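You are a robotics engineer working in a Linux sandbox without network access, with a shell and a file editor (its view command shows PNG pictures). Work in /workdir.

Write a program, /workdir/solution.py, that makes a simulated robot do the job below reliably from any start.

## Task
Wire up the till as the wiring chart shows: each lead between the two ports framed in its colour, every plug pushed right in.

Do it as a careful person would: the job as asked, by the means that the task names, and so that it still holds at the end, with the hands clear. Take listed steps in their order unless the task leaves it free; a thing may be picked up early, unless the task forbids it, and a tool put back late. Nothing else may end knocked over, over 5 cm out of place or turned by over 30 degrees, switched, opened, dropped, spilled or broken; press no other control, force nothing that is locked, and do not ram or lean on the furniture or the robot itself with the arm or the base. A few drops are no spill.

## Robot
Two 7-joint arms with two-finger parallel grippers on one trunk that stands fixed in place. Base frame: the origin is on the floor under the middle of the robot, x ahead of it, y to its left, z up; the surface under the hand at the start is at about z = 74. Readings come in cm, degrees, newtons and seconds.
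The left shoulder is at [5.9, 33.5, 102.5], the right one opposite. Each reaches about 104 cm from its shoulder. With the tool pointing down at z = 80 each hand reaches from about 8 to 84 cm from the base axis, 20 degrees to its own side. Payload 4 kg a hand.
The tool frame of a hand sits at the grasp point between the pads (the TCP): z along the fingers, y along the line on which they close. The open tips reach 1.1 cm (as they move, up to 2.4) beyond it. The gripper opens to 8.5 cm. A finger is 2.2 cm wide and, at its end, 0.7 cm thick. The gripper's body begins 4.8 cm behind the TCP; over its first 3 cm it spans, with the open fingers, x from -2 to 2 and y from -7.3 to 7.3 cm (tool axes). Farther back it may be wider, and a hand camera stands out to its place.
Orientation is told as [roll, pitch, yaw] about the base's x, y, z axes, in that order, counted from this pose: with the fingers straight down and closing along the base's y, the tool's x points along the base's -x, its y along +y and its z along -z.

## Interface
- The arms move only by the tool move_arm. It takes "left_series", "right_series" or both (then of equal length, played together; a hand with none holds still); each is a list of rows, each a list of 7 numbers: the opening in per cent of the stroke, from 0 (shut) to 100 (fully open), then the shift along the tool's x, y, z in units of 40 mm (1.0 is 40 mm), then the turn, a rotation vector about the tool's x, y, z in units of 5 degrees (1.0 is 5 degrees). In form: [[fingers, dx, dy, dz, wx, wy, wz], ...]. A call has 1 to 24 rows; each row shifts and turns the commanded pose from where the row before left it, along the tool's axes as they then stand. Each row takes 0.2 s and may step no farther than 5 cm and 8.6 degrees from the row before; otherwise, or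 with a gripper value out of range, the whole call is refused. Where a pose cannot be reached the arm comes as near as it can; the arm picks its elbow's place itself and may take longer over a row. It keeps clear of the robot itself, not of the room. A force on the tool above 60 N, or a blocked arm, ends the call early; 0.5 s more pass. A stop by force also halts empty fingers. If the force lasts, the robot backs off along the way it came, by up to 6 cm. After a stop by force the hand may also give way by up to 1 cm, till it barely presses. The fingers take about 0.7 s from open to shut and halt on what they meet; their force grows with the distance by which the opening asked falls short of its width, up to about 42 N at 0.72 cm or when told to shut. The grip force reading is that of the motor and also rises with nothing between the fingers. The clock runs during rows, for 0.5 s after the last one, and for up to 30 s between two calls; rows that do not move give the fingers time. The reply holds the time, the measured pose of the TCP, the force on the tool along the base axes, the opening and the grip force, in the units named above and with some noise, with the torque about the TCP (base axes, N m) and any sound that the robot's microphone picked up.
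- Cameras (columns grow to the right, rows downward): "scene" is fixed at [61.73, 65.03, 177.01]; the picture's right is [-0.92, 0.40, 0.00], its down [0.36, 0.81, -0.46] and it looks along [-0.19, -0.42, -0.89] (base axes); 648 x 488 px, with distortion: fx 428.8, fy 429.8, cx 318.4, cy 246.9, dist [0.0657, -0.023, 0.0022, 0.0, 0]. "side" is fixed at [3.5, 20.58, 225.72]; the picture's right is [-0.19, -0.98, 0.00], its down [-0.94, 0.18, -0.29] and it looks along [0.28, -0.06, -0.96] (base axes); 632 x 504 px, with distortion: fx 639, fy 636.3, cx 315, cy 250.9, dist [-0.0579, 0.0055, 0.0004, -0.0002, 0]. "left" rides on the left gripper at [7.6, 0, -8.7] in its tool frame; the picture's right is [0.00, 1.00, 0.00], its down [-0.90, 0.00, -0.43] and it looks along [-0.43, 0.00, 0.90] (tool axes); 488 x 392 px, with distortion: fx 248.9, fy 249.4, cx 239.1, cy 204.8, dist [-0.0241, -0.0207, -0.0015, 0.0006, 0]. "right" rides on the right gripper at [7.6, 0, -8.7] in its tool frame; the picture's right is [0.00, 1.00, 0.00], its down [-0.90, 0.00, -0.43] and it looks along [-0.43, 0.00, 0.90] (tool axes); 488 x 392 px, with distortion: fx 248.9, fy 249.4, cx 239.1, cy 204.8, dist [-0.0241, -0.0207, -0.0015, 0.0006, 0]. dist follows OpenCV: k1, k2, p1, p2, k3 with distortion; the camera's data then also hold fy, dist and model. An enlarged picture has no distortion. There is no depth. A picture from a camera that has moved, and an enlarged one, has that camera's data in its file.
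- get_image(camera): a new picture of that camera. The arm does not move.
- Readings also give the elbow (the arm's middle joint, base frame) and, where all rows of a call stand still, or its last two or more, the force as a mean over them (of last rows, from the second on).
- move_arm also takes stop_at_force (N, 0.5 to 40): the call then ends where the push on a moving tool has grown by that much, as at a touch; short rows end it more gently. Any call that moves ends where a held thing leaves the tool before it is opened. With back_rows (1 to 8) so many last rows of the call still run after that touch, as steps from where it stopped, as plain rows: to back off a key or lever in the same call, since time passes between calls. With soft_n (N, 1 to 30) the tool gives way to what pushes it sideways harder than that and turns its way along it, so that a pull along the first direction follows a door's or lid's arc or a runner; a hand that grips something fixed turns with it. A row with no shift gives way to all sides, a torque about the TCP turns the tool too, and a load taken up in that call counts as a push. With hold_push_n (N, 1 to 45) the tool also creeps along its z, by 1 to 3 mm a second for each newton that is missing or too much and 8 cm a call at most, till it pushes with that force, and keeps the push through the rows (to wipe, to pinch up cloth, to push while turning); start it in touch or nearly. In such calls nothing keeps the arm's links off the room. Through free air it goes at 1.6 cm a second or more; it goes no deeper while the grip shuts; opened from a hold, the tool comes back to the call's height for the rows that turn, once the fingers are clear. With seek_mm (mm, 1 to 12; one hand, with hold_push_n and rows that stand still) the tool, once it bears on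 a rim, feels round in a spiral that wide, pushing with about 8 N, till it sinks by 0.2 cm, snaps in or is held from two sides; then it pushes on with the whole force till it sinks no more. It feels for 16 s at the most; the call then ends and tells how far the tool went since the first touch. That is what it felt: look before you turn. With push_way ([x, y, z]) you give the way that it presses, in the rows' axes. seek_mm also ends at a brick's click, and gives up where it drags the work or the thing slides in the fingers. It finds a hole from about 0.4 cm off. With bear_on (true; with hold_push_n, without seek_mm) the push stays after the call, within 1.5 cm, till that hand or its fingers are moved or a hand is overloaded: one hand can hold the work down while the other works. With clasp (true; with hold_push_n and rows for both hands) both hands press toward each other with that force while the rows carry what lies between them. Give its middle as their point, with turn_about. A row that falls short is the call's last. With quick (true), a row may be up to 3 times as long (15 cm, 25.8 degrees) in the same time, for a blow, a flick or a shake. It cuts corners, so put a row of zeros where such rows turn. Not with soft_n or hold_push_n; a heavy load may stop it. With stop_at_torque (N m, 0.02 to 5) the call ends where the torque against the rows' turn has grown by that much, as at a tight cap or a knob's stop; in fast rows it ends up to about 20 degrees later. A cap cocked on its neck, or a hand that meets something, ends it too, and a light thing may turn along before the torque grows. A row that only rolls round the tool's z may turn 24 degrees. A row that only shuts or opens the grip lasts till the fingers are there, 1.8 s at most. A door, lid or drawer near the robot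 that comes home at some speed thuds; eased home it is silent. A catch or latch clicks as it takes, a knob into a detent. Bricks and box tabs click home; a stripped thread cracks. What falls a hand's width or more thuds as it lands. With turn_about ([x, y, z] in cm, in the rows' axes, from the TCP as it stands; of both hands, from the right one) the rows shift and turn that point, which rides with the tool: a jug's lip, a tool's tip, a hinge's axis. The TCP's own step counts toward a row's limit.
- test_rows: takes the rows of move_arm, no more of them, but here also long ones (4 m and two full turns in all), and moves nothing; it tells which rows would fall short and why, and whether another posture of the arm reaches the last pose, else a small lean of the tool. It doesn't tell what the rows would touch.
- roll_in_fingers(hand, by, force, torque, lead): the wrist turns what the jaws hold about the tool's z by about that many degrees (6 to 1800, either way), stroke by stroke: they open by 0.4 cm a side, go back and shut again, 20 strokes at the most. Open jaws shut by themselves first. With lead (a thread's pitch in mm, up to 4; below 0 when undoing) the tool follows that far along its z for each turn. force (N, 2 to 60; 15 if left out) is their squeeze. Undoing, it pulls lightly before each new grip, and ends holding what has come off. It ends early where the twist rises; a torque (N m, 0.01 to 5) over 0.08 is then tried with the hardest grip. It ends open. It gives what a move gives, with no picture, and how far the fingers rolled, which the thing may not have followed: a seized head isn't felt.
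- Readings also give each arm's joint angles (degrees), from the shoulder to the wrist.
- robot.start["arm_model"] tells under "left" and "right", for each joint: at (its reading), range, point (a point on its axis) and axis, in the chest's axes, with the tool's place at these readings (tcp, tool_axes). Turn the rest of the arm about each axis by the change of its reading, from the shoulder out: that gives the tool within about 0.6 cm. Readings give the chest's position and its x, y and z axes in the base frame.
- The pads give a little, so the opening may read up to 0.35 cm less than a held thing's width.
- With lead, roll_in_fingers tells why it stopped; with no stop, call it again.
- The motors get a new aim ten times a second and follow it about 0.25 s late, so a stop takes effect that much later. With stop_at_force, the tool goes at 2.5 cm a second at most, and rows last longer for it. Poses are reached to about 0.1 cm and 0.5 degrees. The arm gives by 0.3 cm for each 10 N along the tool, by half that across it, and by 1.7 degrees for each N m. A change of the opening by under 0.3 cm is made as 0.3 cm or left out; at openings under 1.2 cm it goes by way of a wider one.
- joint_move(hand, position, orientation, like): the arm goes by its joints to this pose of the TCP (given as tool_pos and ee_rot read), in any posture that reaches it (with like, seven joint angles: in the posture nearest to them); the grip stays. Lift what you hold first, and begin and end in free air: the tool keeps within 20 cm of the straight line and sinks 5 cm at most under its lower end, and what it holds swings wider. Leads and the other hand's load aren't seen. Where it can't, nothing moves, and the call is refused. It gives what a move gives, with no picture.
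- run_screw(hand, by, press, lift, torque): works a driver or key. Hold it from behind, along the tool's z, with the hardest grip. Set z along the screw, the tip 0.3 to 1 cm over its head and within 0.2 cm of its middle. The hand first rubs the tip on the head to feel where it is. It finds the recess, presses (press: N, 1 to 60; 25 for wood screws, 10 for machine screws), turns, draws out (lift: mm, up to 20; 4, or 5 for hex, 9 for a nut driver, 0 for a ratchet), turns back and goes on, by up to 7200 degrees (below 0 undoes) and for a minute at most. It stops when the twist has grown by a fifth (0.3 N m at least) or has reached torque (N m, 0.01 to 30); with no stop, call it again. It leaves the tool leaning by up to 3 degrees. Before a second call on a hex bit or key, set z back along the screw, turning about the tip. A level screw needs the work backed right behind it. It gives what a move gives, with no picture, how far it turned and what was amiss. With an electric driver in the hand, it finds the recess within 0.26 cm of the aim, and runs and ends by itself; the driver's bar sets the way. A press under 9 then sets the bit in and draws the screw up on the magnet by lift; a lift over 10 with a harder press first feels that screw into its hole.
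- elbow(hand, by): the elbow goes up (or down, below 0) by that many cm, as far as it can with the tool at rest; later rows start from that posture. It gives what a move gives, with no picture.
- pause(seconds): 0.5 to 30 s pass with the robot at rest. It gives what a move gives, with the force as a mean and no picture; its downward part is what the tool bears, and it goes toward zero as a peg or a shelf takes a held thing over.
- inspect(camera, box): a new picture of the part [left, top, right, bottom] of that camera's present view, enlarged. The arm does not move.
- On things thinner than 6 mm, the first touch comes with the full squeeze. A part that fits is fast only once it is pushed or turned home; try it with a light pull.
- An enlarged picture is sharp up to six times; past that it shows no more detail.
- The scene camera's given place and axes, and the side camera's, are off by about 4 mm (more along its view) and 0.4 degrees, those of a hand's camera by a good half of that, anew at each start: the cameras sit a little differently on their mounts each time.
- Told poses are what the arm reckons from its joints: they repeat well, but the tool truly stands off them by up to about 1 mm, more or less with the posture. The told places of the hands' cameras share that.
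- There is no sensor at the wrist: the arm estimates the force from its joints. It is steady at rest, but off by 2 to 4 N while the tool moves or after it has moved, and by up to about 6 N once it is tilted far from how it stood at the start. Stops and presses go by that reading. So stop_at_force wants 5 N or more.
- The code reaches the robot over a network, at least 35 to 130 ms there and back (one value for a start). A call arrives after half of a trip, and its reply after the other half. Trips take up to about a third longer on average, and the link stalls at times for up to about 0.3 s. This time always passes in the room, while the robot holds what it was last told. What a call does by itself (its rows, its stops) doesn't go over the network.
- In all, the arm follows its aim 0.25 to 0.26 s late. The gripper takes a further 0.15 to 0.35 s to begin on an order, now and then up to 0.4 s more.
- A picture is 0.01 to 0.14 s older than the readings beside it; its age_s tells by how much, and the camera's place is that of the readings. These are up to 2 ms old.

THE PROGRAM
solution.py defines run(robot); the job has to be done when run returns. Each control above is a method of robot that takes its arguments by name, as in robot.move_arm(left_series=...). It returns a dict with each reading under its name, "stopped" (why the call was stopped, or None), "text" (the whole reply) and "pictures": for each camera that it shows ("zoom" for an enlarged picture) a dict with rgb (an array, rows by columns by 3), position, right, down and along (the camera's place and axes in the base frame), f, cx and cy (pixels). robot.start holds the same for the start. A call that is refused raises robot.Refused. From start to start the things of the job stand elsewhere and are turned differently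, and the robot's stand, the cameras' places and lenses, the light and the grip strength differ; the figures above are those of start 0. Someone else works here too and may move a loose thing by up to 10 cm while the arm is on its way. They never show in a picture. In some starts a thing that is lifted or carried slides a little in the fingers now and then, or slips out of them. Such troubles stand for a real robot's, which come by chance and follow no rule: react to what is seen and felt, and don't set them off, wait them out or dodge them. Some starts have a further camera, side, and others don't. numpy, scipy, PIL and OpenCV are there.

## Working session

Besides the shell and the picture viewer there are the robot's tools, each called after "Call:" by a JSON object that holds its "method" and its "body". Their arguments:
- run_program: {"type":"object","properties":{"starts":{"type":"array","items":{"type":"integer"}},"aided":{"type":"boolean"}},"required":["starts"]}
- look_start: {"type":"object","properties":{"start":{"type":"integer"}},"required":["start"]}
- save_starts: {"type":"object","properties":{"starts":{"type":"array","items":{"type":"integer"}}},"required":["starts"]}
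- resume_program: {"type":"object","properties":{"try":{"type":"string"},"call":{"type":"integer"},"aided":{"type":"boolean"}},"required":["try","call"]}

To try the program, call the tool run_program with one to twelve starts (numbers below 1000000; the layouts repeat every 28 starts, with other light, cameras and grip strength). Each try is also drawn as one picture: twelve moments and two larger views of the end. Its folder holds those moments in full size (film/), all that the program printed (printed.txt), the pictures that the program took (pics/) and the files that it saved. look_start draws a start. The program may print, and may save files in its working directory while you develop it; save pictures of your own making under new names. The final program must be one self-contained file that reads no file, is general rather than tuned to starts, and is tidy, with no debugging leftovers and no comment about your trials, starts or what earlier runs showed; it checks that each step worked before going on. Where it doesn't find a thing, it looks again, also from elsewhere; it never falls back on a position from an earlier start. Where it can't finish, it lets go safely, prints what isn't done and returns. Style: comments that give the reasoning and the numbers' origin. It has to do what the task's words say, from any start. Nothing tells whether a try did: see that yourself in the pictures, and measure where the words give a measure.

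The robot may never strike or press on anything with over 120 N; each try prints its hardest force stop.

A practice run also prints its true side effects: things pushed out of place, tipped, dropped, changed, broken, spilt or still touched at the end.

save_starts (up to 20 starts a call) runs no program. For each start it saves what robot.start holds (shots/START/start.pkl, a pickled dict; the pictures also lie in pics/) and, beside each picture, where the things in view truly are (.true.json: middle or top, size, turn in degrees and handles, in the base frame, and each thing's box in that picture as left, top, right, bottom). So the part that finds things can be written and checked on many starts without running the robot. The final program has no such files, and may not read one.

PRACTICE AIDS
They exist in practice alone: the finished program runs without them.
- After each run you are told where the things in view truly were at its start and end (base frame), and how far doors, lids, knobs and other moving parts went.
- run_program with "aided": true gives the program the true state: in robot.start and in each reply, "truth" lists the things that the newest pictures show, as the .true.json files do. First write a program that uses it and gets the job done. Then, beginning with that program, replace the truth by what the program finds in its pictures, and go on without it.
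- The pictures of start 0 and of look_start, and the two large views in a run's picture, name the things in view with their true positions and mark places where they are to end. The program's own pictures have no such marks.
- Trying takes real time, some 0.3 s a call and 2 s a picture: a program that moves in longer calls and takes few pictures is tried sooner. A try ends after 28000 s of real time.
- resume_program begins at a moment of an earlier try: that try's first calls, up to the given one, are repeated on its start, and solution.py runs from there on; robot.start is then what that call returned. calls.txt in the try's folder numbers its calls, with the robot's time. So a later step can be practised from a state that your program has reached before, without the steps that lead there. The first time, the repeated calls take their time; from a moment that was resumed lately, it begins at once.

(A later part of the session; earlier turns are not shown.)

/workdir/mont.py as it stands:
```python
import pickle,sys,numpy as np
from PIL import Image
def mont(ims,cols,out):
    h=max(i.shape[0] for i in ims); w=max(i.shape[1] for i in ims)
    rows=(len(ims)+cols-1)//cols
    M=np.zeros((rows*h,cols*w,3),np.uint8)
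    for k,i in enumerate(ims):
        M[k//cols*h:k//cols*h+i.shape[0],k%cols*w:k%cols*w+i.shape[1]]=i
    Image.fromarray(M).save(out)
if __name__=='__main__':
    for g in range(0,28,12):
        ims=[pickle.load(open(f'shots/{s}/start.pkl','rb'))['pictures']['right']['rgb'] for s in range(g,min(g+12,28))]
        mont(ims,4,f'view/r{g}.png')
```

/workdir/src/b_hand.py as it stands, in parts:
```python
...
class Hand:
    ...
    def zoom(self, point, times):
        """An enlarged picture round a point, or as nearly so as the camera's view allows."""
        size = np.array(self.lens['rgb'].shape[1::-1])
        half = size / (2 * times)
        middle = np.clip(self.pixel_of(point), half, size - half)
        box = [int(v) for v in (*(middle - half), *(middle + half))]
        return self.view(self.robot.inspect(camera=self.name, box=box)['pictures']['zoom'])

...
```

```bash
cd /workdir && grep -h -E "push|held" runs/014_start0/log.txt runs/014_start10/log.txt runs/014_start5/log.txt | cut -c1-200 | awk 'NR%2==1{a=$3" "$5" "$6} NR%2==0{print a, $0}' | head -40
```

```text
1.79 -0.03 0.59 [70] push -0.77/3 -0.58/5 -0.48/9 -0.36/12 -0.27/16 -0.01/15 heard: snap [-14.8   0.9   7.5] 1.79 
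1.28 0.01 0.39 [110] push -0.74/2 -0.55/4 -0.44/6 -0.06/7 0.36/1 0.43/8 0.51/11 0.83/11 0.96/13 heard: snap [-13.5  -0.6   3.2] 1.28 
1.79 0.01 0.63 [146] push -0.69/2 -0.53/5 -0.40/8 -0.31/11 -0.29/14 0.14/13 heard: snap [-12.7  -2.1   2.5] 1.79 
1.28 0.11 0.49 [185] push -0.72/2 -0.58/5 -0.49/8 -0.38/9 -0.27/12 -0.18/17 -0.11/22 0.15/21 heard: snap [-21.4  -4.    6. ] 1.28 
1.79 1.19 0.47 [231] push -0.64/1 -0.30/1 -0.06/1 0.23/1 0.38/4 0.66/5 1.09/3 1.35/4 1.78/3 1.83/7 1.89/11 2.04/13 2.14/17 2.15/22 2.59/18 heard: snap [-18.2   2.5   5.5] 1.79 
1.79 1.26 0.58 [373] push -0.62/1 -0.22/0 0.04/0 0.32/0 0.49/3 0.59/7 0.75/10 1.02/12 1.26/14 heard: snap [-13.7   1.3   3.5] 1.79 
1.66 0.02 0.58 [412] push -1.10/3 -1.01/7 -0.67/8 -0.59/14 -0.48/15 -0.46/19 -0.02/18 heard: snap [-17.9   2.6   7.4] 1.66 
1.73 0.02 0.55 [451] push -1.08/3 -0.96/6 -0.65/8 -0.44/7 -0.12/8 0.05/11 0.15/15 0.45/14 heard: snap [-14.4   2.    6.9] 1.66 
1.22 0.84 0.47 [535] push -1.11/-1 -0.87/-0 -0.54/-1 -0.27/2 -0.11/5 0.20/5 0.35/6 0.90/1 1.21/2 1.54/1 1.69/4 1.79/9 1.89/13 2.15/13 2.38/15 heard: snap [-14.9   1.2   5.9] 1.22 
1.22 0.79 0.50 [578] push -1.11/-0 -0.75/-0 -0.56/-0 -0.22/2 -0.07/3 0.22/3 0.36/6 0.53/9 0.87/8 heard: snap [-8.5 -3.3  2.9] 1.22 
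1.28 0.00 0.47 [66] push -0.76/2 -0.57/6 -0.33/6 -0.05/6 0.35/5 0.42/11 0.61/12 0.89/12 heard: snap [-11.7  -0.5   0.4] 1.28 
1.81 -0.03 0.51 [106] push -0.78/5 -0.59/6 -0.19/6 0.05/5 0.18/10 0.33/12 0.40/16 0.48/20 0.83/19 heard: snap [-19.3   1.5   7.5] 1.81 
1.81 -0.00 0.53 [147] push -0.85/5 -0.77/7 -0.72/12 -0.54/16 -0.44/20 -0.20/20 0.28/20 heard: snap [-20.4  -1.1   8.9] 1.81 
1.28 -0.00 0.46 [184] push -0.78/3 -0.63/6 -0.46/11 -0.25/12 0.02/13 heard: snap [-12.6  -1.6   2. ] 1.28 
1.20 0.80 0.34 [228] push -1.08/-0 -0.76/2 -0.45/-1 -0.27/3 -0.14/7 -0.02/10 0.32/11 0.39/15 0.43/21 0.47/26 0.94/22 heard: snap [-21.6  -0.6   7.7] 1.20 
1.81 1.26 0.48 [271] push -0.62/0 -0.35/0 0.02/-0 0.25/-1 0.49/1 0.68/3 0.97/3 1.48/0 1.74/1 1.77/6 1.88/11 2.03/15 2.13/17 2.12/23 2.54/21 heard: snap [-20.9   2.2   8.4] 1.81 
1.68 0.03 0.63 [316] push -1.01/2 -0.93/6 -0.76/8 -0.46/9 -0.14/9 0.37/6 0.72/5 1.01/5 1.19/7 1.30/10 1.35/15 1.46/19 1.85/16 heard: snap [-16.3  -0.3   2.5] 1.68 
1.81 0.04 0.81 [404] push -0.81/5 -0.81/11 -0.68/13 -0.12/8 -0.08/13 0.07/15 0.12/18 0.56/17 heard: snap [-16.7  -3.2   4.2] 1.81 
1.68 0.03 0.67 [441] push -0.96/2 -0.86/5 -0.60/5 -0.49/9 -0.42/13 -0.08/12 0.11/13 heard: snap [-13.    3.7   3.4] 1.68 
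1.20 0.83 0.47 [486] push -1.03/1 -0.79/1 -0.52/2 -0.30/2 -0.12/6 0.20/7 0.27/11 0.37/16 0.49/19 0.70/19 heard: snap [-19.5  -5.6   3. ] 1.20 
1.28 0.01 0.42 [68] push -0.80/1 -0.71/5 -0.35/7 0.18/2 0.46/5 0.78/3 1.12/1 1.48/3 1.48/8 1.51/12 1.59/15 2.03/13 heard: snap [-13.    3.    4.9] 1.28 
1.80 1.31 0.52 [111] push -0.65/-1 -0.30/0 0.03/1 0.29/-1 0.56/2 0.64/5 0.75/8 0.85/12 1.01/15 1.01/19 1.30/18 heard: snap [-18.2   0.3   8.4] 1.80 
1.21 0.28 0.57 [193] held 1.80 slid -0.01 0.61 covered 0.000  #37
-0.69/2 -0.12/3 0.31/1 [247] held 1.21 slid 0.17 0.83 covered 0.000  #44
-1.14/2 -0.84/6 -0.50/6 [295] held 1.80 slid -0.00 0.51 covered 0.000  #51
-0.77/4 -0.61/13 -0.47/14 [340] held 1.28 slid 0.05 0.47 covered 0.000  #58
-0.76/2 -0.39/8 -0.26/13 [398] held 1.68 slid 0.05 0.71 covered 0.000  #68
```

```bash
cd /workdir && cp solution.py solution_v2a.py && cat > solution.py <<'EOF'
import numpy as np
from scipy.spatial.transform import Rotation
def run(robot):
    r = robot.start
    R = Rotation.from_euler('xyz', r['right_ee_rot'], degrees=True).as_matrix() @ np.diag([-1., 1, -1])
    way = np.array([1., 0, 0]) @ R
    def show(tag, r):
        print(tag, r['right_tool_pos'], r['right_ee_rot'], r['right_force'], r['right_wrist_torque'], r['right_finger_gap'], r['right_grasp_force'], (r['stopped'] or '')[:50], [l for l in r['text'].splitlines() if l.startswith('heard')])
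    def pic():
        r = robot.inspect(camera='right', box=[150, 110, 330, 255])
        print([ (t.get('name'), t.get('middle'), t.get('turn')) for t in r.get('truth', []) if 'red plug' in str(t) or 'price' in str(t)])
    show('start', r); pic()
    for i in range(16):
        r = robot.move_arm(right_series=[[0, *(way * 0.3 / 4), 0, 0, 0]])
        show(i, r)
        if i in (6, 11, 15): pic()
        if r['stopped']: break
    r = robot.move_arm(right_series=[[0, 0, 0, 0, 0, 0, 0]] * 10, hold_push_n=45, push_way=list(way))
    show('hold', r); print(r['text'][:600]); pic()
EOF
```

```text
(no output)
```

Call:
{"method": "resume_program", "body": {"try": "014_start5", "call": 143, "aided": true}}

```text
start 5: the program ran to its end; ended at 182 s after 22 calls; force stops 0; side effects: tw red lead b is still touched; picture: runs/015_start5/film.png
truly, at the start (base frame, cm): yellow lead middle [42.2, 16.5, 74.3]; yellow plug middle [55.7, 15.0, 74.5], turned -75.0 degrees; yellow plug middle [53.1, 24.6, 74.5], turned -75.0 degrees; blue lead middle [37.7, 34.6, 74.3]; blue plug middle [51.3, 36.7, 74.7], turned -60.0 degrees; blue plug middle [46.3, 45.4, 74.7], turned -60.0 degrees; green lead middle [33.3, -10.7, 74.3]; green plug middle [45.2, -4.8, 74.6], turned -89.0 degrees; green plug middle [46.5, -15.3, 74.6], turned -88.0 degrees; red lead middle [41.4, -10.2, 74.4]; red plug middle [49.1, 1.3, 74.6], turned -56.0 degrees; red plug middle [54.7, -7.0, 74.6], turned -53.0 degrees; white lead middle [40.5, -13.6, 74.4]; white plug middle [54.3, -14.5, 74.7], turned -112.0 degrees; white plug middle [49.6, -23.2, 74.6], turned -115.0 degrees; card terminal middle [68.0, -15.5, 77.6], turned -90.0 degrees
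truly, at the end (base frame, cm): yellow lead middle [44.7, 16.9, 75.2]; yellow plug middle [59.9, 16.0, 78.0], turned -89.0 degrees; yellow plug middle [53.1, 24.6, 74.5], turned -75.0 degrees; blue lead middle [37.7, 34.6, 74.3]; blue plug middle [51.3, 36.7, 74.7], turned -60.0 degrees; blue plug middle [46.3, 45.4, 74.7], turned -60.0 degrees; green lead middle [36.5, -15.2, 74.3]; green plug middle [47.3, -5.9, 74.6], turned -70.0 degrees; green plug middle [50.2, -22.0, 74.6], turned -101.0 degrees; red lead middle [44.7, -15.8, 75.1]; red plug middle [49.0, 1.3, 74.6], turned -37.0 degrees; red plug middle [59.6, -25.3, 77.8], turned -90.0 degrees; white lead middle [47.5, -26.2, 75.4]; white plug middle [59.0, -18.7, 74.8], turned -64.0 degrees; white plug middle [60.0, -34.5, 78.0], turned -117.0 degrees; price display middle [68.1, -25.3, 84.4], turned -90.0 degrees
2.3  []
1 [57.2, -25.35, 80.08] [-0.3, -11.9, -0.4] [-2.6, -0.1, 0.5] [0.0, -0.14, 0.0] 1.21 41.6  []
2 [57.35, -25.35, 80.03] [-0.3, -11.7, -0.4] [-3.7, 0.1, -2.4] [-0.04, -0.08, 0.01] 1.21 41.8  []
3 [57.53, -25.34, 80.03] [-0.3, -11.4, -0.3] [-5.9, 0.4, -1.5] [-0.02, 0.05, 0.06] 1.21 41.7  []
4 [57.65, -25.33, 80.03] [-0.4, -11.2, -0.3] [-9.7, 0.4, -1.0] [-0.16, -0.05, 0.03] 1.21 42.0  []
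5 [57.73, -25.32, 80.04] [-0.4, -11.0, -0.2] [-13.2, 1.1, 0.0] [-0.18, 0.08, -0.02] 1.21 41.8  []
6 [57.98, -25.31, 80.03] [-0.4, -11.0, -0.3] [-13.6, 0.9, 1.9] [-0.14, 0.1, 0.02] 1.21 42.0  []
[('red plug', None, None), ('red plug', None, None), ('price display', None, None)]
7 [58.05, -25.32, 80.05] [-0.5, -10.7, -0.2] [-18.3, 1.2, 3.8] [-0.15, 0.1, -0.02] 1.21 41.6  []
8 [58.09, -25.33, 80.07] [-0.5, -10.5, -0.2] [-23.0, 0.8, 5.0] [-0.03, 0.12, 0.0] 1.21 41.7  []
9 [58.12, -25.32, 80.05] [-0.6, -10.1, -0.2] [-30.2, 0.7, 8.9] [-0.09, 0.07, -0.07] 1.21 41.9  []
10 [58.15, -25.32, 80.05] [-0.6, -9.7, -0.1] [-33.1, 1.2, 9.5] [-0.13, 0.14, -0.11] 1.21 41.8  []
11 [58.22, -25.31, 80.06] [-0.6, -9.2, -0.2] [-36.1, 0.9, 9.2] [-0.12, 0.25, -0.06] 1.21 41.6  []
[('red plug', None, None), ('red plug', None, None), ('price display', None, None)]
12 [58.28, -25.31, 80.03] [-0.8, -8.9, -0.2] [-35.3, 2.3, 10.2] [-0.19, 0.42, -0.07] 1.21 42.1  []
13 [58.33, -25.31, 80.02] [-0.9, -8.5, -0.1] [-37.7, 2.7, 11.3] [0.0, 0.33, -0.1] 1.21 41.8  []
14 [58.4, -25.29, 80.02] [-1.0, -8.1, -0.1] [-38.9, 4.0, 11.5] [0.05, 0.33, -0.06] 1.21 42.2  []
15 [58.46, -25.29, 80.02] [-1.2, -7.6, 0.0] [-40.0, 5.3, 12.4] [0.1, 0.26, -0.08] 1.21 42.0  []
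[('red plug', None, None), ('red plug', None, None), ('price display', None, None)]
hold [58.61, -25.3, 79.98] [-1.5, -6.5, 0.1] [-42.8, 10.1, 12.0] [0.06, 0.21, -0.11] 1.21 41.7  []
time: 181.8
left_tool_pos: [51.59, 26.95, 108.2]
left_ee_rot: [-0.3, 7.8, 0.2]
left_force: [0.3, 0.6, 0.7]
left_mean force: [0.31, 0.71, 0.77]
left_wrist_torque: [-0.2, -0.07, 0.02]
left_finger_gap: 2.57
left_grasp_force: 0.0
left_joint angles: [-5.8, 28.4, -22.3, 65.1, 8.1, 95.8, 165.3]
left_elbow: [25.7, 35.59, 139.6]
right_tool_pos: [58.61, -25.3, 79.98]
right_ee_rot: [-1.5, -6.5, 0.1]
right_force: [-42.8, 10.1, 12.0]
right_mean force: [-42.11, 8.31, 12.53]
right_wrist_torque: [0.06, 0.21, -0.11]
right_finger_gap: 1.21
right_grasp_force: 41.7
right_joint angles: [-4.8, 45.2, -23.6, 93.6, 29
[('red plug', None, None), ('red plug', None, None), ('price display', None, None)]
```

```bash
cd /workdir && cat > solution.py <<'EOF'
import numpy as np
from scipy.spatial.transform import Rotation
def run(robot):
    r = robot.start
    R = Rotation.from_euler('xyz', r['right_ee_rot'], degrees=True).as_matrix() @ np.diag([-1., 1, -1])
    way = np.array([1., 0, 0]) @ R
    def show(tag, r):
        print(tag, r['right_tool_pos'], r['right_ee_rot'], r['right_force'], r['right_finger_gap'], (r['stopped'] or '')[:50], [l for l in r['text'].splitlines() if l.startswith('heard')])
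    def pic():
        r = robot.inspect(camera='right', box=[150, 110, 330, 255])
        print([ {k: v for k, v in t.items() if k != 'box'} for t in r.get('truth', []) if 'red plug' in str(t)][-2:])
        p = r['pictures']['zoom']
        s = robot.start['pictures'].get('scene')
        robot.inspect(camera='scene', box=[420, 60, 528, 141])
    def go(d, g=0, n=1): 
        r = robot.move_arm(right_series=[[g, *(way * d / 4 / n), 0, 0, 0]] * n); return r
    pic()
    show('in', go(2.1, n=10)); pic()
    show('relax', go(-0.9, n=3))
    show('open', go(0, 24)); pic()
    show('shut', go(0, 0)); pic()
    for i in range(9):
        r = go(0.3); show(i, r)
        if 'snap' in r['text']: break
    pic()
EOF
```

```text
(no output)
```

Call:
{"method": "resume_program", "body": {"try": "014_start5", "call": 143, "aided": true}}

```text
start 5: the program ran to its end; ended at 180 s after 23 calls; force stops 0; side effects: tw red lead b is still touched; picture: runs/016_start5/film.png
truly, at the start (base frame, cm): yellow lead middle [42.2, 16.5, 74.3]; yellow plug middle [55.7, 15.0, 74.5], turned -75.0 degrees; yellow plug middle [53.1, 24.6, 74.5], turned -75.0 degrees; blue lead middle [37.7, 34.6, 74.3]; blue plug middle [51.3, 36.7, 74.7], turned -60.0 degrees; blue plug middle [46.3, 45.4, 74.7], turned -60.0 degrees; green lead middle [33.3, -10.7, 74.3]; green plug middle [45.2, -4.8, 74.6], turned -89.0 degrees; green plug middle [46.5, -15.3, 74.6], turned -88.0 degrees; red lead middle [41.4, -10.2, 74.4]; red plug middle [49.1, 1.3, 74.6], turned -56.0 degrees; red plug middle [54.7, -7.0, 74.6], turned -53.0 degrees; white lead middle [40.5, -13.6, 74.4]; white plug middle [54.3, -14.5, 74.7], turned -112.0 degrees; white plug middle [49.6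, -23.2, 74.6], turned -115.0 degrees; card terminal middle [68.0, -15.5, 77.6], turned -90.0 degrees
truly, at the end (base frame, cm): yellow lead middle [44.7, 16.9, 75.2]; yellow plug middle [59.9, 16.0, 78.0], turned -89.0 degrees; yellow plug middle [53.1, 24.6, 74.5], turned -75.0 degrees; blue lead middle [37.7, 34.6, 74.3]; blue plug middle [51.3, 36.7, 74.7], turned -60.0 degrees; blue plug middle [46.3, 45.4, 74.7], turned -60.0 degrees; green lead middle [36.5, -15.2, 74.3]; green plug middle [47.3, -5.9, 74.6], turned -70.0 degrees; green plug middle [50.2, -22.2, 74.6], turned -102.0 degrees; red lead middle [44.8, -15.9, 75.1]; red plug middle [49.0, 1.3, 74.6], turned -36.0 degrees; red plug middle [59.7, -25.3, 77.8], turned -90.0 degrees; white lead middle [47.5, -26.2, 75.4]; white plug middle [59.0, -18.7, 74.8], turned -64.0 degrees; white plug middle [60.0, -34.5, 78.0], turned -117.0 degrees; price display middle [68.1, -25.3, 84.4], turned -90.0 degrees
[{'name': 'red plug', 'centre': [49.0, 1.3, 74.6], 'size': [1.2, 1.2, 5.6], 'yaw': -37.0, 'tilt': 90, 'foot_top_z': [74.0, 75.2]}, {'name': 'red plug', 'centre': [58.2, -25.3, 78.0], 'size': [1.2, 1.2, 5.6], 'yaw': -90.0, 'tilt': 95, 'foot_top_z': [77.1, 78.8]}]
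in [58.01, -25.3, 80.19] [-0.4, -11.1, -0.3] [-15.5, 0.1, 2.7] 1.21  []
[{'name': 'red plug', 'centre': [49.0, 1.3, 74.6], 'size': [1.2, 1.2, 5.6], 'yaw': -37.0, 'tilt': 90, 'foot_top_z': [74.0, 75.2]}, {'name': 'red plug', 'centre': [59.6, -25.3, 77.9], 'size': [1.2, 1.2, 5.6], 'yaw': -90.0, 'tilt': 92, 'foot_top_z': [77.2, 78.6]}]
relax [57.99, -25.31, 80.12] [-0.2, -12.0, -0.4] [0.3, 0.8, -3.9] 1.21  []
open [57.89, -25.35, 80.23] [-0.2, -12.0, -0.4] [-1.3, -0.4, -0.6] 2.07  []
[{'name': 'red plug', 'centre': [49.0, 1.3, 74.6], 'size': [1.2, 1.2, 5.6], 'yaw': -37.0, 'tilt': 90, 'foot_top_z': [74.0, 75.2]}, {'name': 'red plug', 'centre': [59.6, -25.3, 77.9], 'size': [1.2, 1.2, 5.6], 'yaw': -90.0, 'tilt': 93, 'foot_top_z': [77.1, 78.6]}]
shut [57.89, -25.34, 80.22] [-0.2, -11.9, -0.4] [-1.5, -0.4, -0.6] 1.21  []
[{'name': 'red plug', 'centre': [49.0, 1.3, 74.6], 'size': [1.2, 1.2, 5.6], 'yaw': -37.0, 'tilt': 90, 'foot_top_z': [74.0, 75.2]}, {'name': 'red plug', 'centre': [59.6, -25.3, 77.9], 'size': [1.2, 1.2, 5.6], 'yaw': -90.0, 'tilt': 93, 'foot_top_z': [77.1, 78.6]}]
0 [57.9, -25.33, 80.24] [-0.3, -11.7, -0.3] [-6.9, -0.1, 1.4] 1.21  []
1 [57.92, -25.32, 80.26] [-0.4, -11.3, -0.3] [-12.9, -0.7, 3.8] 1.21  []
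2 [57.94, -25.32, 80.28] [-0.4, -11.1, -0.3] [-16.2, -1.2, 5.3] 1.21  []
3 [57.98, -25.3, 80.27] [-0.5, -10.7, -0.2] [-20.7, -0.2, 6.6] 1.21  []
4 [58.05, -25.32, 80.24] [-0.7, -10.5, -0.1] [-25.0, -0.3, 8.4] 1.21  []
5 [58.1, -25.33, 80.19] [-0.7, -10.1, 0.1] [-28.6, 0.1, 9.2] 1.21  []
6 [58.18, -25.31, 80.14] [-0.7, -9.6, 0.1] [-31.7, 0.7, 11.3] 1.21  []
7 [58.33, -25.31, 80.12] [-0.7, -9.4, 0.1] [-34.8, -0.7, 11.4] 1.21  []
8 [58.41, -25.31, 80.11] [-0.8, -9.1, 0.1] [-35.4, 0.6, 10.4] 1.21  []
[{'name': 'red plug', 'centre': [49.0, 1.3, 74.6], 'size': [1.2, 1.2, 5.6], 'yaw': -36.0, 'tilt': 90, 'foot_top_z': [74.0, 75.2]}, {'name': 'red plug', 'centre': [59.7, -25.3, 77.8], 'size': [1.2, 1.2, 5.6], 'yaw': -90.0, 'tilt': 94, 'foot_top_z': [77.1, 78.6]}]
```

```bash
cd /workdir && ls runs/016_start5/pics | tail -12; python - <<'EOF'
import glob,cv2
from mont import mont
f=sorted(glob.glob('runs/016_start5/pics/*zoom.png'))[-10:]
mont([cv2.imread(x)[...,::-1] for x in (f[0],f[2],f[4],f[8],f[1],f[5])],3,'view/a.png')
EOF
```

```text
177_zoom.json
177_zoom.png
178_zoom.json
178_zoom.png
180_zoom.json
180_zoom.png
181_zoom.json
181_zoom.png
192_zoom.json
192_zoom.png
193_zoom.json
193_zoom.png
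```

View /workdir/view/a.png

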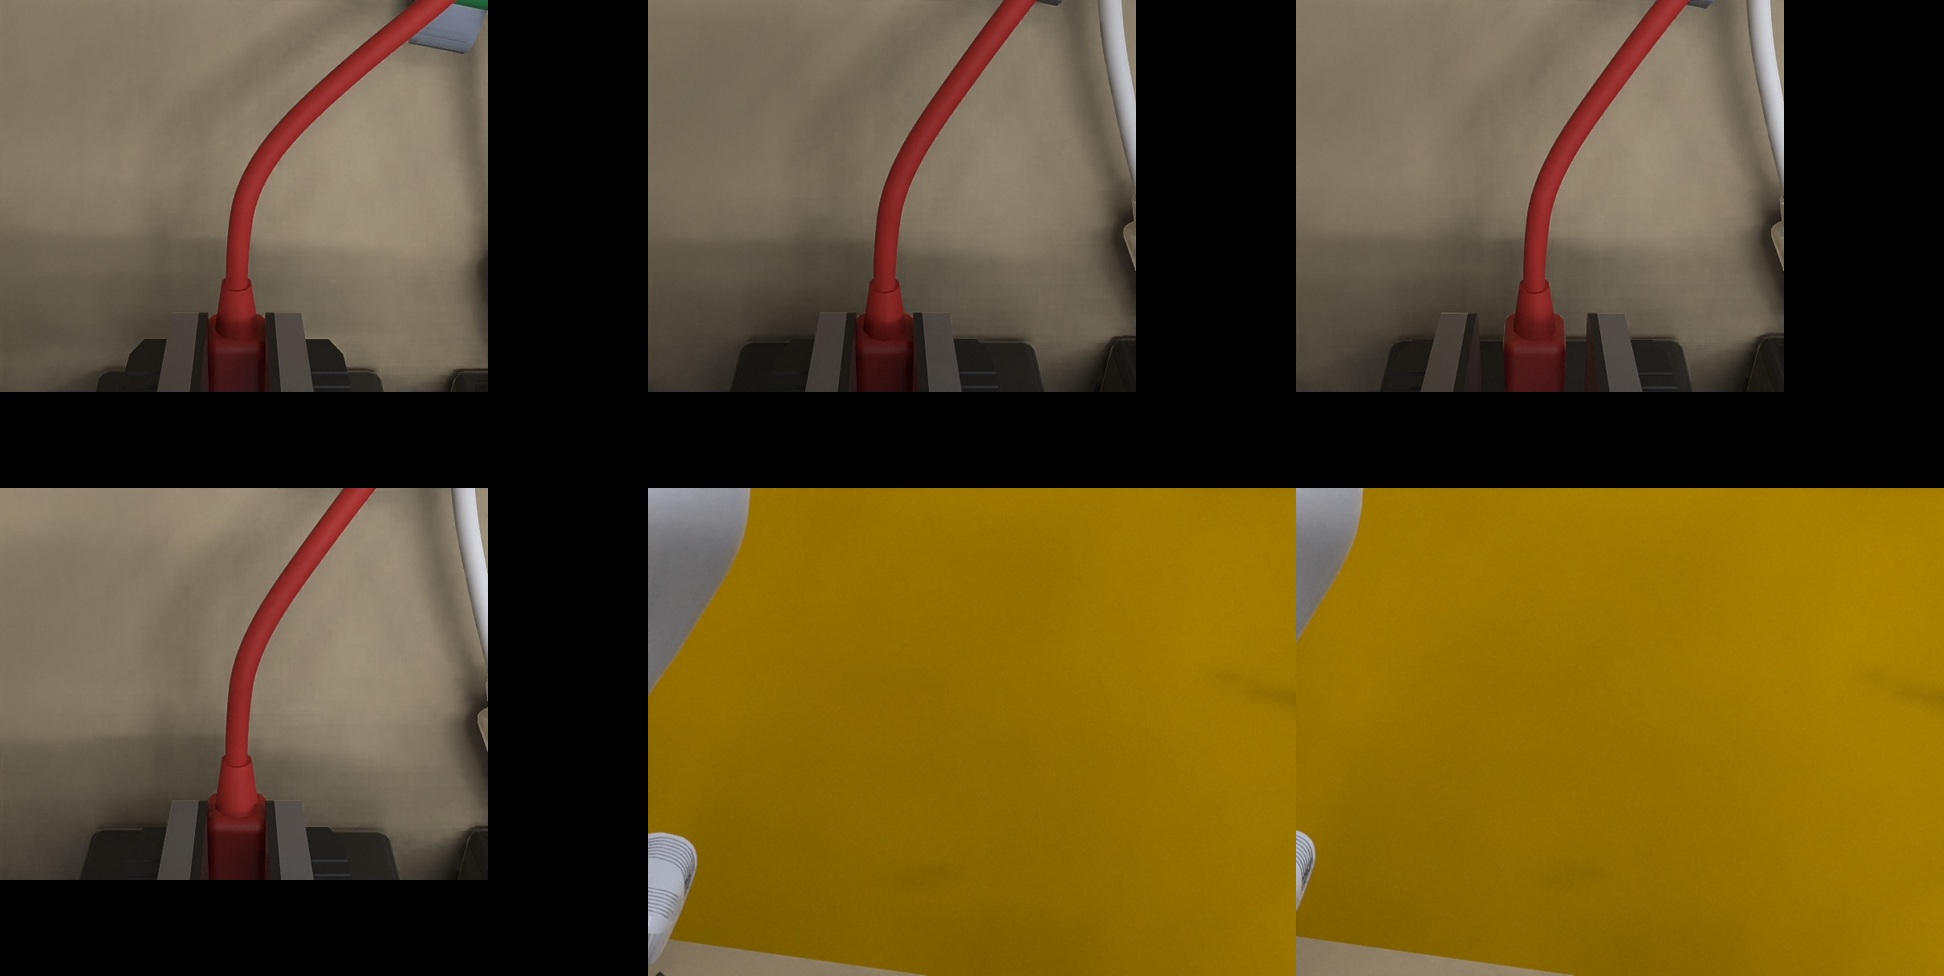

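```bash
cd /workdir && cat > solution.py <<'EOF'
import numpy as np
from scipy.spatial.transform import Rotation
def run(robot):
    r = robot.start
    def ax(r): return Rotation.from_euler('xyz', r['right_ee_rot'], degrees=True).as_matrix() @ np.diag([-1., 1, -1])
    R0 = ax(r); A = R0.copy(); f0 = np.array(r['right_force']); way = np.array([1., 0, 0])
    def show(tag, r):
        print(tag, r['right_tool_pos'], r['right_ee_rot'], r['right_force'], r['right_wrist_torque'], (r['stopped'] or '')[:50], [l for l in r['text'].splitlines() if l.startswith('heard')])
    show('s', r)
    for i in range(16):
        f = np.array(r['right_force']) - f0
        lat = f - (f @ way) * way
        lat = np.sign(lat) * np.maximum(np.abs(lat) - 1.5, 0)
        w = Rotation.from_matrix(ax(r).T @ R0).as_rotvec(degrees=True) * 0.9
        d = 0.3 * way + 0.03 * lat
        r = robot.move_arm(right_series=[[0, *(d @ A / 4), *(w / 5)]])
        A = A @ Rotation.from_rotvec(w, degrees=True).as_matrix()
        show(i, r)
        if r['stopped'] or 'snap' in r['text']: break
EOF
```

```text
(no output)
```

Call:
{"method": "resume_program", "body": {"try": "014_start5", "call": 143}}

```text
start 5: the program ran to its end; ended at 179 s after 16 calls; force stops 0; side effects: tw red lead b is still touched; picture: runs/017_start5/film.png
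truly, at the start (base frame, cm): yellow lead middle [42.2, 16.5, 74.3]; yellow plug middle [55.7, 15.0, 74.5], turned -75.0 degrees; yellow plug middle [53.1, 24.6, 74.5], turned -75.0 degrees; blue lead middle [37.7, 34.6, 74.3]; blue plug middle [51.3, 36.7, 74.7], turned -60.0 degrees; blue plug middle [46.3, 45.4, 74.7], turned -60.0 degrees; green lead middle [33.3, -10.7, 74.3]; green plug middle [45.2, -4.8, 74.6], turned -89.0 degrees; green plug middle [46.5, -15.3, 74.6], turned -88.0 degrees; red lead middle [41.4, -10.2, 74.4]; red plug middle [49.1, 1.3, 74.6], turned -56.0 degrees; red plug middle [54.7, -7.0, 74.6], turned -53.0 degrees; white lead middle [40.5, -13.6, 74.4]; white plug middle [54.3, -14.5, 74.7], turned -112.0 degrees; white plug middle [49.6, -23.2, 74.6], turned -115.0 degrees; card terminal middle [68.0, -15.5, 77.6], turned -90.0 degrees
truly, at the end (base frame, cm): yellow lead middle [44.7, 16.9, 75.2]; yellow plug middle [59.9, 16.0, 78.0], turned -89.0 degrees; yellow plug middle [53.1, 24.6, 74.5], turned -75.0 degrees; blue lead middle [37.7, 34.6, 74.3]; blue plug middle [51.3, 36.7, 74.7], turned -60.0 degrees; blue plug middle [46.3, 45.4, 74.7], turned -60.0 degrees; green lead middle [36.5, -15.2, 74.3]; green plug middle [47.3, -5.9, 74.6], turned -70.0 degrees; green plug middle [50.2, -22.2, 74.6], turned -103.0 degrees; red lead middle [44.8, -15.9, 75.1]; red plug middle [49.0, 1.3, 74.6], turned -37.0 degrees; red plug middle [59.7, -25.3, 77.9], turned -90.0 degrees; white lead middle [47.6, -26.2, 75.4]; white plug middle [59.0, -18.8, 74.8], turned -64.0 degrees; white plug middle [60.0, -34.5, 78.0], turned -117.0 degrees; price display middle [68.1, -25.3, 84.4], turned -90.0 degrees
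s [56.63, -25.33, 80.14] [-0.3, -12.0, 0.0] [-0.6, 0.0, 0.7] [-0.07, -0.31, -0.1]  []
0 [56.99, -25.36, 80.14] [-0.3, -12.0, -0.5] [-1.3, -0.2, 0.2] [0.05, -0.34, -0.08]  []
1 [57.19, -25.36, 80.11] [-0.3, -11.8, 0.0] [-3.0, 0.1, -0.3] [-0.05, -0.14, -0.02]  []
2 [57.39, -25.35, 80.03] [-0.3, -11.6, 0.1] [-4.7, -0.4, -1.3] [-0.02, -0.13, -0.09]  []
3 [57.52, -25.34, 79.99] [-0.5, -12.0, 0.2] [-6.3, 0.1, -1.8] [-0.01, 0.08, -0.05]  []
4 [57.61, -25.33, 79.98] [-0.5, -11.9, 0.1] [-9.8, -1.1, 0.9] [0.04, 0.08, -0.08]  []
5 [57.7, -25.35, 79.98] [-0.3, -11.7, 0.2] [-15.1, -1.0, 2.4] [0.04, -0.05, -0.07]  []
6 [57.91, -25.34, 79.97] [0.1, -11.7, -0.2] [-17.5, 0.0, 2.4] [-0.04, -0.08, -0.04]  []
7 [57.91, -25.31, 79.97] [-0.4, -11.8, -0.2] [-22.8, -1.4, 4.2] [0.16, -0.04, -0.13]  []
8 [58.0, -25.31, 80.01] [-0.6, -11.2, 0.0] [-25.4, -1.6, 4.9] [0.05, 0.27, -0.08]  []
9 [57.99, -25.32, 80.0] [-0.2, -11.8, 0.0] [-29.9, -1.2, 5.2] [0.06, 0.27, -0.07]  []
10 [58.01, -25.33, 80.01] [-0.3, -11.7, 0.1] [-35.3, -1.3, 6.0] [0.05, 0.16, -0.06]  []
11 [58.14, -25.31, 80.03] [-0.5, -11.4, 0.2] [-35.6, -0.5, 5.4] [0.11, 0.45, -0.1]  []
12 [58.15, -25.31, 80.03] [-0.4, -11.4, 0.0] [-36.3, 0.6, 4.3] [0.12, 0.3, 0.07]  []
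13 [58.29, -25.34, 80.03] [-0.6, -11.5, 0.3] [-37.8, 1.8, 3.4] [0.21, 0.43, -0.01]  []
14 [58.3, -25.35, 80.03] [-0.4, -11.6, 0.3] [-39.3, 4.1, 5.0] [0.19, 0.36, 0.03]  []
15 [58.33, -25.35, 80.03] [-0.6, -11.8, 0.2] [-38.9, 6.0, 4.6] [0.06, 0.56, 0.16]  []
```

```bash
cd /workdir && grep -E "push|== " runs/014_start5/log.txt | cut -c1-220 | head -16; echo; grep -E "push|== " runs/012_start5/log.txt | cut -c1-220 | grep -A1 "== red"; echo; for f in runs/01[0124]_*/log.txt; do grep -E "push|== " $f | grep -A1 "== red" | grep push | sed -e 's/heard.*/S/' | awk -v f=$f '{m=0; for(i=1;i<=NF;i++){n=split($i,a,"/"); if(n==2 && a[2]+0>m) m=a[2]+0}; printf "%s %d%s; ", substr(f,6,12), m, ($NF=="S"?"":"-")}'; done
```

```text
[39] == white ('right', -12.0) [ 51.27 -24.07  74.67   0.     0.   -24.  ] [ 59.58 -34.22  78.16   0.     0.   -26.8 ] 
[68] push -0.80/1 -0.71/5 -0.35/7 0.18/2 0.46/5 0.78/3 1.12/1 1.48/3 1.48/8 1.51/12 1.59/15 2.03/13 heard: snap [-13.    3.    4.9] 1.28 
[82] == yellow ('left', -12.0) [57.38 15.01 74.46  0.    0.   12.  ] [61.37 15.87 78.02  0.    0.    0.46] 
[111] push -0.65/-1 -0.30/0 0.03/1 0.29/-1 0.56/2 0.64/5 0.75/8 0.85/12 1.01/15 1.01/19 1.30/18 heard: snap [-18.2   0.3   8.4] 1.80 
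[125] == red ('right', -12.0) [55.91 -6.28 74.62  0.    0.   36.  ] [ 61.36 -25.37  78.15   0.     0.     0.04] 
[180] == yellow ('left', -12.0) [54.68 24.61 74.46  0.    0.   12.  ] [58.64 40.07 77.98  0.    0.    1.12] 
[213] push -0.69/2 -0.45/2 -0.12/3 0.31/1 0.60/-0 0.92/1 1.27/0 1.57/2 1.85/2 2.06/5 2.14/8 2.19/13 2.35/15 2.68/15 2.87/16 heard: snap [-16.1   1.6   6. ] 1.80 
[233] == red ('left', -12.0) [49.7   2.02 74.51  0.    0.   54.  ] [61.6  -0.74 77.93  0.    0.    0.31] 
[260] push -1.14/2 -0.97/2 -0.84/6 -0.50/6 -0.46/8 -0.33/13 -0.26/17 -0.20/21 -0.16/26 0.25/24 heard: snap [-23.8   5.6   6.4] 1.21 
[282] == green ('right', -12.0) [ 57.08  -8.91  74.57   0.     0.   -12.  ] [61.5   5.08 78.    0.    0.    0.35] 
[306] push -0.77/4 -0.63/8 -0.61/13 -0.47/14 -0.22/16 0.01/18 heard: snap [-18.   -3.9   5.3] 1.80 
[326] == white ('right', -20.0) [ 60.65 -18.72  74.67   0.     0.    30.  ] [61.6  -6.23 77.9   0.    0.    0.12] 
[351] push -0.76/2 -0.60/6 -0.39/8 -0.26/13 -0.20/16 0.02/17 heard: snap [-16.6  -2.5   4.2] 1.28 
[365] == green ('right', -12.0) [ 59.13 -17.92  74.57   0.     0.   -18.  ] [ 61.4  -15.66  78.1    0.     0.     0.12] 
[384] == blue ('left', -12.0) [47.45 45.78 74.61  0.    0.   30.  ] [61.36 28.29 77.96  0.    0.    0.11] 
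[411] push -1.07/1 -0.96/5 -0.82/9 -0.48/7 -0.39/13 -0.28/16 -0.28/21 0.15/19 heard: snap [-18.7   0.1   8.5] 1.68 

[77] == red right -12.00 [55.87 -6.28 74.63  0.    0.   36.  ] [ 61.37 -25.38  78.14   0.     0.     0.02] 
[104] push 0.00 -1.16/2 -1.07/6 -0.94/9 -0.87/13 -0.50/13 -0.50/17 -0.43/23 -0.39/26 -0.25/29 0.14/28 heard: snap [-27.6  -0.3   7.4] 1.21 
--
[182] == red left -12.00 [50.07  2.1  74.63  0.    0.   42.  ] [61.49 -0.73 78.01  0.    0.    0.02] 
[206] push 0.00 -1.15/-0 -1.06/5 -0.96/9 -0.58/6 -0.53/10 -0.48/15 -0.34/18 -0.33/22 0.11/20 heard: snap [-19.9   4.5   6.7] 1.21 

011_start0/l 16; 011_start0/l 12; 011_start15/ 15; 011_start15/ 17; 012_start1/l 23; 012_start1/l 33; 012_start10/ 16; 012_start10/ 25; 012_start12/ 26; 012_start12/ 20; 012_start14/ 22; 012_start17/ 25; 012_start17/ 10; 012_start22/ 18; 012_start22/ 11; 012_start4/l 25; 012_start4/l 14; 012_start5/l 29; 012_start5/l 22; 014_start0/l 15; 014_start0/l 9; 014_start1/l 29; 014_start1/l 21; 014_start10/ 26; 014_start10/ 19; 014_start5/l 26; 
```

```bash
cd /workdir && cat > solution.py <<'EOF'
import numpy as np
from scipy.spatial.transform import Rotation
def run(robot):
    r = robot.start
    def ax(r): return Rotation.from_euler('xyz', r['right_ee_rot'], degrees=True).as_matrix() @ np.diag([-1., 1, -1])
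    R0 = ax(r); A = R0.copy(); f0 = np.array(r['right_force']); way = np.array([1., 0, 0])
    def show(tag, r):
        print(tag, r['right_tool_pos'], r['right_ee_rot'], r['right_force'], r['right_wrist_torque'], (r['stopped'] or '')[:50], [l for l in r['text'].splitlines() if l.startswith('heard')])
    def step(adv, pitch):
        nonlocal r, A
        turn = Rotation.from_euler('y', pitch, degrees=True).as_matrix()
        lever = np.array(r['right_tool_pos']) - [61.9, -25.3, 78.0]
        d = adv * way + turn @ lever - lever
        w = Rotation.from_matrix(A.T @ turn @ A).as_rotvec(degrees=True)
        r = robot.move_arm(right_series=[[0, *(d @ A / 4), *(w / 5)]])
        A = turn @ A
        show((adv, pitch), r)
        return r['stopped'] or 'snap' in r['text']
    for a, p in [(1.5, 0), (.3, 0), (.3, 0), (.3, 0), (0, 2), (0, 2), (0, 2), (.3, 0), (0, -3), (0, -3), (0, -3), (0, 3), (0, 3), (0, 3), (.3, 0), (.3, 0), (.3, 0)]:
        if step(a, p): break
EOF
```

```text
(no output)
```

Call:
{"method": "resume_program", "body": {"try": "014_start5", "call": 143}}

```text
start 5: the program ran to its end; ended at 179 s after 17 calls; force stops 0; side effects: tw red lead b is still touched; picture: runs/018_start5/film.png
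truly, at the start (base frame, cm): yellow lead middle [42.2, 16.5, 74.3]; yellow plug middle [55.7, 15.0, 74.5], turned -75.0 degrees; yellow plug middle [53.1, 24.6, 74.5], turned -75.0 degrees; blue lead middle [37.7, 34.6, 74.3]; blue plug middle [51.3, 36.7, 74.7], turned -60.0 degrees; blue plug middle [46.3, 45.4, 74.7], turned -60.0 degrees; green lead middle [33.3, -10.7, 74.3]; green plug middle [45.2, -4.8, 74.6], turned -89.0 degrees; green plug middle [46.5, -15.3, 74.6], turned -88.0 degrees; red lead middle [41.4, -10.2, 74.4]; red plug middle [49.1, 1.3, 74.6], turned -56.0 degrees; red plug middle [54.7, -7.0, 74.6], turned -53.0 degrees; white lead middle [40.5, -13.6, 74.4]; white plug middle [54.3, -14.5, 74.7], turned -112.0 degrees; white plug middle [49.6, -23.2, 74.6], turned -115.0 degrees; card terminal middle [68.0, -15.5, 77.6], turned -90.0 degrees
truly, at the end (base frame, cm): yellow lead middle [44.7, 16.9, 75.2]; yellow plug middle [59.9, 16.0, 78.0], turned -89.0 degrees; yellow plug middle [53.1, 24.6, 74.5], turned -75.0 degrees; blue lead middle [37.7, 34.6, 74.3]; blue plug middle [51.3, 36.7, 74.7], turned -60.0 degrees; blue plug middle [46.3, 45.4, 74.7], turned -60.0 degrees; green lead middle [36.7, -15.3, 74.3]; green plug middle [47.3, -5.9, 74.6], turned -70.0 degrees; green plug middle [50.5, -22.8, 74.6], turned -105.0 degrees; red lead middle [45.0, -16.0, 75.1]; red plug middle [49.0, 1.3, 74.6], turned -37.0 degrees; red plug middle [60.2, -25.3, 78.0], turned -90.0 degrees; white lead middle [47.7, -26.5, 75.4]; white plug middle [59.2, -19.0, 74.8], turned -60.0 degrees; white plug middle [60.0, -34.5, 78.0], turned -117.0 degrees; price display middle [68.1, -25.3, 84.4], turned -90.0 degrees
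(1.5, 0) [57.62, -25.32, 80.0] [-0.3, -11.3, -0.3] [-9.6, 0.4, 1.2] [0.09, -0.23, -0.04]  []
(0.3, 0) [57.74, -25.32, 80.0] [-0.4, -11.1, -0.3] [-14.4, 0.2, 3.0] [-0.04, -0.19, -0.06]  []
(0.3, 0) [58.0, -25.27, 79.99] [-0.4, -10.9, -0.3] [-14.5, 0.3, 3.4] [-0.04, -0.06, -0.09]  []
(0.3, 0) [58.03, -25.27, 80.01] [-0.5, -10.7, -0.2] [-18.6, 0.7, 4.9] [-0.12, -0.06, -0.08]  []
(0, 2) [58.15, -25.29, 80.14] [-0.8, -8.9, -0.1] [-17.5, 0.7, 3.4] [-0.22, -0.08, -0.11]  []
(0, 2) [58.25, -25.31, 80.29] [-0.4, -6.7, 0.0] [-18.2, -1.3, 3.8] [0.12, -0.15, -0.1]  []
(0, 2) [58.32, -25.31, 80.43] [-0.4, -4.7, 0.0] [-16.3, 0.9, 1.1] [-0.07, 0.03, -0.11]  []
(0.3, 0) [58.35, -25.31, 80.45] [-0.5, -4.4, 0.0] [-22.5, 0.7, 4.4] [-0.09, 0.07, -0.12]  []
(0, -3) [58.28, -25.31, 80.21] [-0.4, -7.7, 0.0] [-20.8, 0.2, 6.5] [0.08, 0.14, -0.08]  []
(0, -3) [58.2, -25.31, 80.09] [-0.4, -10.3, -0.1] [-20.8, 0.5, 7.8] [0.15, 0.29, -0.11]  []
(0, -3) [58.15, -25.31, 80.03] [-0.8, -13.2, 0.0] [-19.8, -0.1, 10.6] [0.02, 0.45, -0.06]  []
(0, 3) [58.24, -25.29, 80.18] [-0.6, -10.9, 0.1] [-20.7, 1.4, 7.7] [0.04, 0.03, -0.03]  []
(0, 3) [58.38, -25.33, 80.37] [-0.6, -7.8, 0.2] [-22.0, 0.8, 7.3] [-0.05, -0.19, -0.06]  []
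(0, 3) [58.53, -25.3, 80.45] [-0.6, -4.7, -0.2] [-21.6, -2.1, 5.4] [0.25, -0.1, 0.02]  []
(0.3, 0) [58.54, -25.3, 80.45] [-0.6, -4.5, -0.2] [-25.8, -2.0, 7.0] [0.25, -0.04, -0.07]  []
(0.3, 0) [58.57, -25.3, 80.44] [-0.7, -4.0, -0.1] [-30.8, -0.7, 9.1] [-0.01, 0.14, -0.14]  []
(0.3, 0) [59.02, -25.3, 80.3] [-0.7, -4.1, -0.1] [-27.7, 0.0, 6.9] [-0.1, -0.04, -0.05]  ['heard: snap']
```

```bash
cd /workdir && cat > solution.py <<'EOF'
import numpy as np
from scipy.spatial.transform import Rotation
def run(robot):
    r = robot.start
    def ax(r): return Rotation.from_euler('xyz', r['right_ee_rot'], degrees=True).as_matrix() @ np.diag([-1., 1, -1])
    R0 = ax(r); A = R0.copy(); way = np.array([1., 0, 0]); P = np.array(r['right_tool_pos'])
    def show(tag, r):
        print(tag, r['right_tool_pos'], r['right_ee_rot'], r['right_force'], r['right_finger_gap'], (r['stopped'] or '')[:50], [l for l in r['text'].splitlines() if l.startswith('heard')])
    def step(d, pitch=0, g=0, n=1):
        nonlocal r, A, P
        rows = []
        for _ in range(n):
            turn = Rotation.from_euler('y', pitch / n, degrees=True).as_matrix()
            w = Rotation.from_matrix(A.T @ turn @ A).as_rotvec(degrees=True)
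            rows.append([g, *(np.array(d) / n @ A / 4), *(w / 5)])
            A = turn @ A
        P = P + d
        r = robot.move_arm(right_series=rows)
        show((d, pitch), r)
        return r['stopped'] or 'snap' in r['text']
    def pic():
        q = robot.inspect(camera='right', box=[150, 170, 330, 315])
        print([(t['centre'], t['tilt']) for t in q.get('truth', []) if 'red plug' == t['name']])
    step([2.1, 0, 0], n=8); step([-0.8, 0, 0], n=2); step([0, 0, 0], g=24); pic()
    front = 61.6 - 0.55
    step(list(np.array([front - 3.2 - 1.1 - 0.25, -25.32, 77.9 + 2.46 - 0.5]) - P), pitch=9, g=24, n=4)
    step([0, 0, 0], g=0); pic()
    for i in range(16):
        if step([0.3, 0, 0]): break
        if i == 6: pic()
    pic()
EOF
```

```text
(no output)
```

Call:
{"method": "resume_program", "body": {"try": "014_start5", "call": 143, "aided": true}}

```text
start 5: the program ran to its end; ended at 186 s after 25 calls; force stops 0; side effects: tw red lead b is still touched; picture: runs/019_start5/film.png
truly, at the start (base frame, cm): yellow lead middle [42.2, 16.5, 74.3]; yellow plug middle [55.7, 15.0, 74.5], turned -75.0 degrees; yellow plug middle [53.1, 24.6, 74.5], turned -75.0 degrees; blue lead middle [37.7, 34.6, 74.3]; blue plug middle [51.3, 36.7, 74.7], turned -60.0 degrees; blue plug middle [46.3, 45.4, 74.7], turned -60.0 degrees; green lead middle [33.3, -10.7, 74.3]; green plug middle [45.2, -4.8, 74.6], turned -89.0 degrees; green plug middle [46.5, -15.3, 74.6], turned -88.0 degrees; red lead middle [41.4, -10.2, 74.4]; red plug middle [49.1, 1.3, 74.6], turned -56.0 degrees; red plug middle [54.7, -7.0, 74.6], turned -53.0 degrees; white lead middle [40.5, -13.6, 74.4]; white plug middle [54.3, -14.5, 74.7], turned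 -112.0 degrees; white plug middle [49.6, -23.2, 74.6], turned -115.0 degrees; card terminal middle [68.0, -15.5, 77.6], turned -90.0 degrees
truly, at the end (base frame, cm): yellow lead middle [44.7, 16.9, 75.2]; yellow plug middle [59.9, 16.0, 78.0], turned -89.0 degrees; yellow plug middle [53.1, 24.6, 74.5], turned -75.0 degrees; blue lead middle [37.7, 34.6, 74.3]; blue plug middle [51.3, 36.7, 74.7], turned -60.0 degrees; blue plug middle [46.3, 45.4, 74.7], turned -60.0 degrees; green lead middle [36.5, -15.2, 74.3]; green plug middle [47.3, -5.9, 74.6], turned -70.0 degrees; green plug middle [50.1, -22.1, 74.6], turned -103.0 degrees; red lead middle [44.7, -15.8, 75.1]; red plug middle [49.0, 1.3, 74.6], turned -37.0 degrees; red plug middle [59.6, -25.3, 77.8], turned -91.0 degrees; white lead middle [47.5, -26.2, 75.4]; white plug middle [59.0, -18.6, 74.8], turned -64.0 degrees; white plug middle [60.0, -34.5, 78.0], turned -117.0 degrees; price display middle [68.1, -25.3, 84.4], turned -90.0 degrees
([2.1, 0, 0], 0) [58.0, -25.3, 80.04] [-0.4, -10.9, -0.3] [-14.9, 0.4, 1.9] 1.21  []
([-0.8, 0, 0], 0) [57.98, -25.32, 80.02] [-0.2, -11.4, -0.3] [-1.2, 0.8, -4.7] 1.21  []
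([0, 0, 0], 0) [57.97, -25.34, 80.22] [-0.6, -12.2, -0.2] [-0.6, -0.8, -0.9] 2.07  []
[([49.0, 1.3, 74.6], 90), ([59.5, -25.4, 77.8], 94)]
([np.float64(-1.4300000000000068), np.float64(0.00999999999999801), np.float64(-0.28000000000000114)], 9) [56.59, -25.33, 79.98] [-0.2, -2.9, -0.3] [0.7, -0.1, 0.6] 2.07  []
([0, 0, 0], 0) [56.59, -25.32, 79.96] [-0.1, -2.9, -0.2] [0.7, 0.2, 0.6] 1.21  []
[([49.0, 1.3, 74.6], 90), ([59.5, -25.3, 77.8], 94)]
([0.3, 0, 0], 0) [56.6, -25.32, 79.98] [-0.2, -2.7, -0.2] [-5.4, -0.2, 2.9] 1.21  []
([0.3, 0, 0], 0) [56.61, -25.3, 79.97] [-0.6, -2.5, -0.2] [-9.5, 0.5, 3.1] 1.21  []
([0.3, 0, 0], 0) [56.63, -25.32, 79.95] [-0.6, -2.1, -0.1] [-13.4, 0.2, 5.2] 1.21  []
([0.3, 0, 0], 0) [56.64, -25.29, 79.95] [-0.7, -1.6, 0.0] [-19.6, -0.2, 7.7] 1.21  []
([0.3, 0, 0], 0) [56.65, -25.29, 79.95] [-0.7, -1.3, 0.0] [-23.2, -0.2, 7.6] 1.21  []
([0.3, 0, 0], 0) [56.73, -25.25, 79.95] [-0.7, -0.8, 0.1] [-28.9, 0.0, 9.8] 1.21  []
([0.3, 0, 0], 0) [57.04, -25.26, 79.86] [-0.7, -0.8, 0.1] [-30.6, 0.8, 8.9] 1.21  []
[([49.0, 1.3, 74.6], 90), ([59.6, -25.3, 77.8], 95)]
([0.3, 0, 0], 0) [57.27, -25.25, 79.79] [-0.7, -0.6, 0.0] [-31.8, 0.2, 6.7] 1.21  []
([0.3, 0, 0], 0) [57.57, -25.24, 79.7] [-0.7, -0.6, -0.1] [-31.5, 0.5, 6.6] 1.21  []
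([0.3, 0, 0], 0) [57.68, -25.25, 79.69] [-0.7, -0.3, -0.2] [-35.0, 0.6, 8.0] 1.21  []
([0.3, 0, 0], 0) [57.76, -25.24, 79.67] [-0.8, 0.1, -0.1] [-34.9, 3.0, 10.0] 1.21  []
([0.3, 0, 0], 0) [57.79, -25.24, 79.67] [-0.9, 0.5, -0.1] [-35.2, 2.3, 10.2] 1.21  []
([0.3, 0, 0], 0) [57.84, -25.24, 79.7] [-1.1, 1.0, -0.1] [-35.9, 3.6, 9.5] 1.21  []
([0.3, 0, 0], 0) [57.87, -25.24, 79.7] [-1.1, 1.4, 0.0] [-36.4, 5.2, 9.3] 1.21  []
([0.3, 0, 0], 0) [57.9, -25.24, 79.67] [-1.3, 1.9, 0.1] [-37.1, 7.1, 8.2] 1.21  []
([0.3, 0, 0], 0) [57.93, -25.24, 79.67] [-1.3, 2.3, 0.1] [-39.3, 8.8, 9.2] 1.21  []
[([49.0, 1.3, 74.6], 90), ([59.6, -25.3, 77.8], 95)]
```

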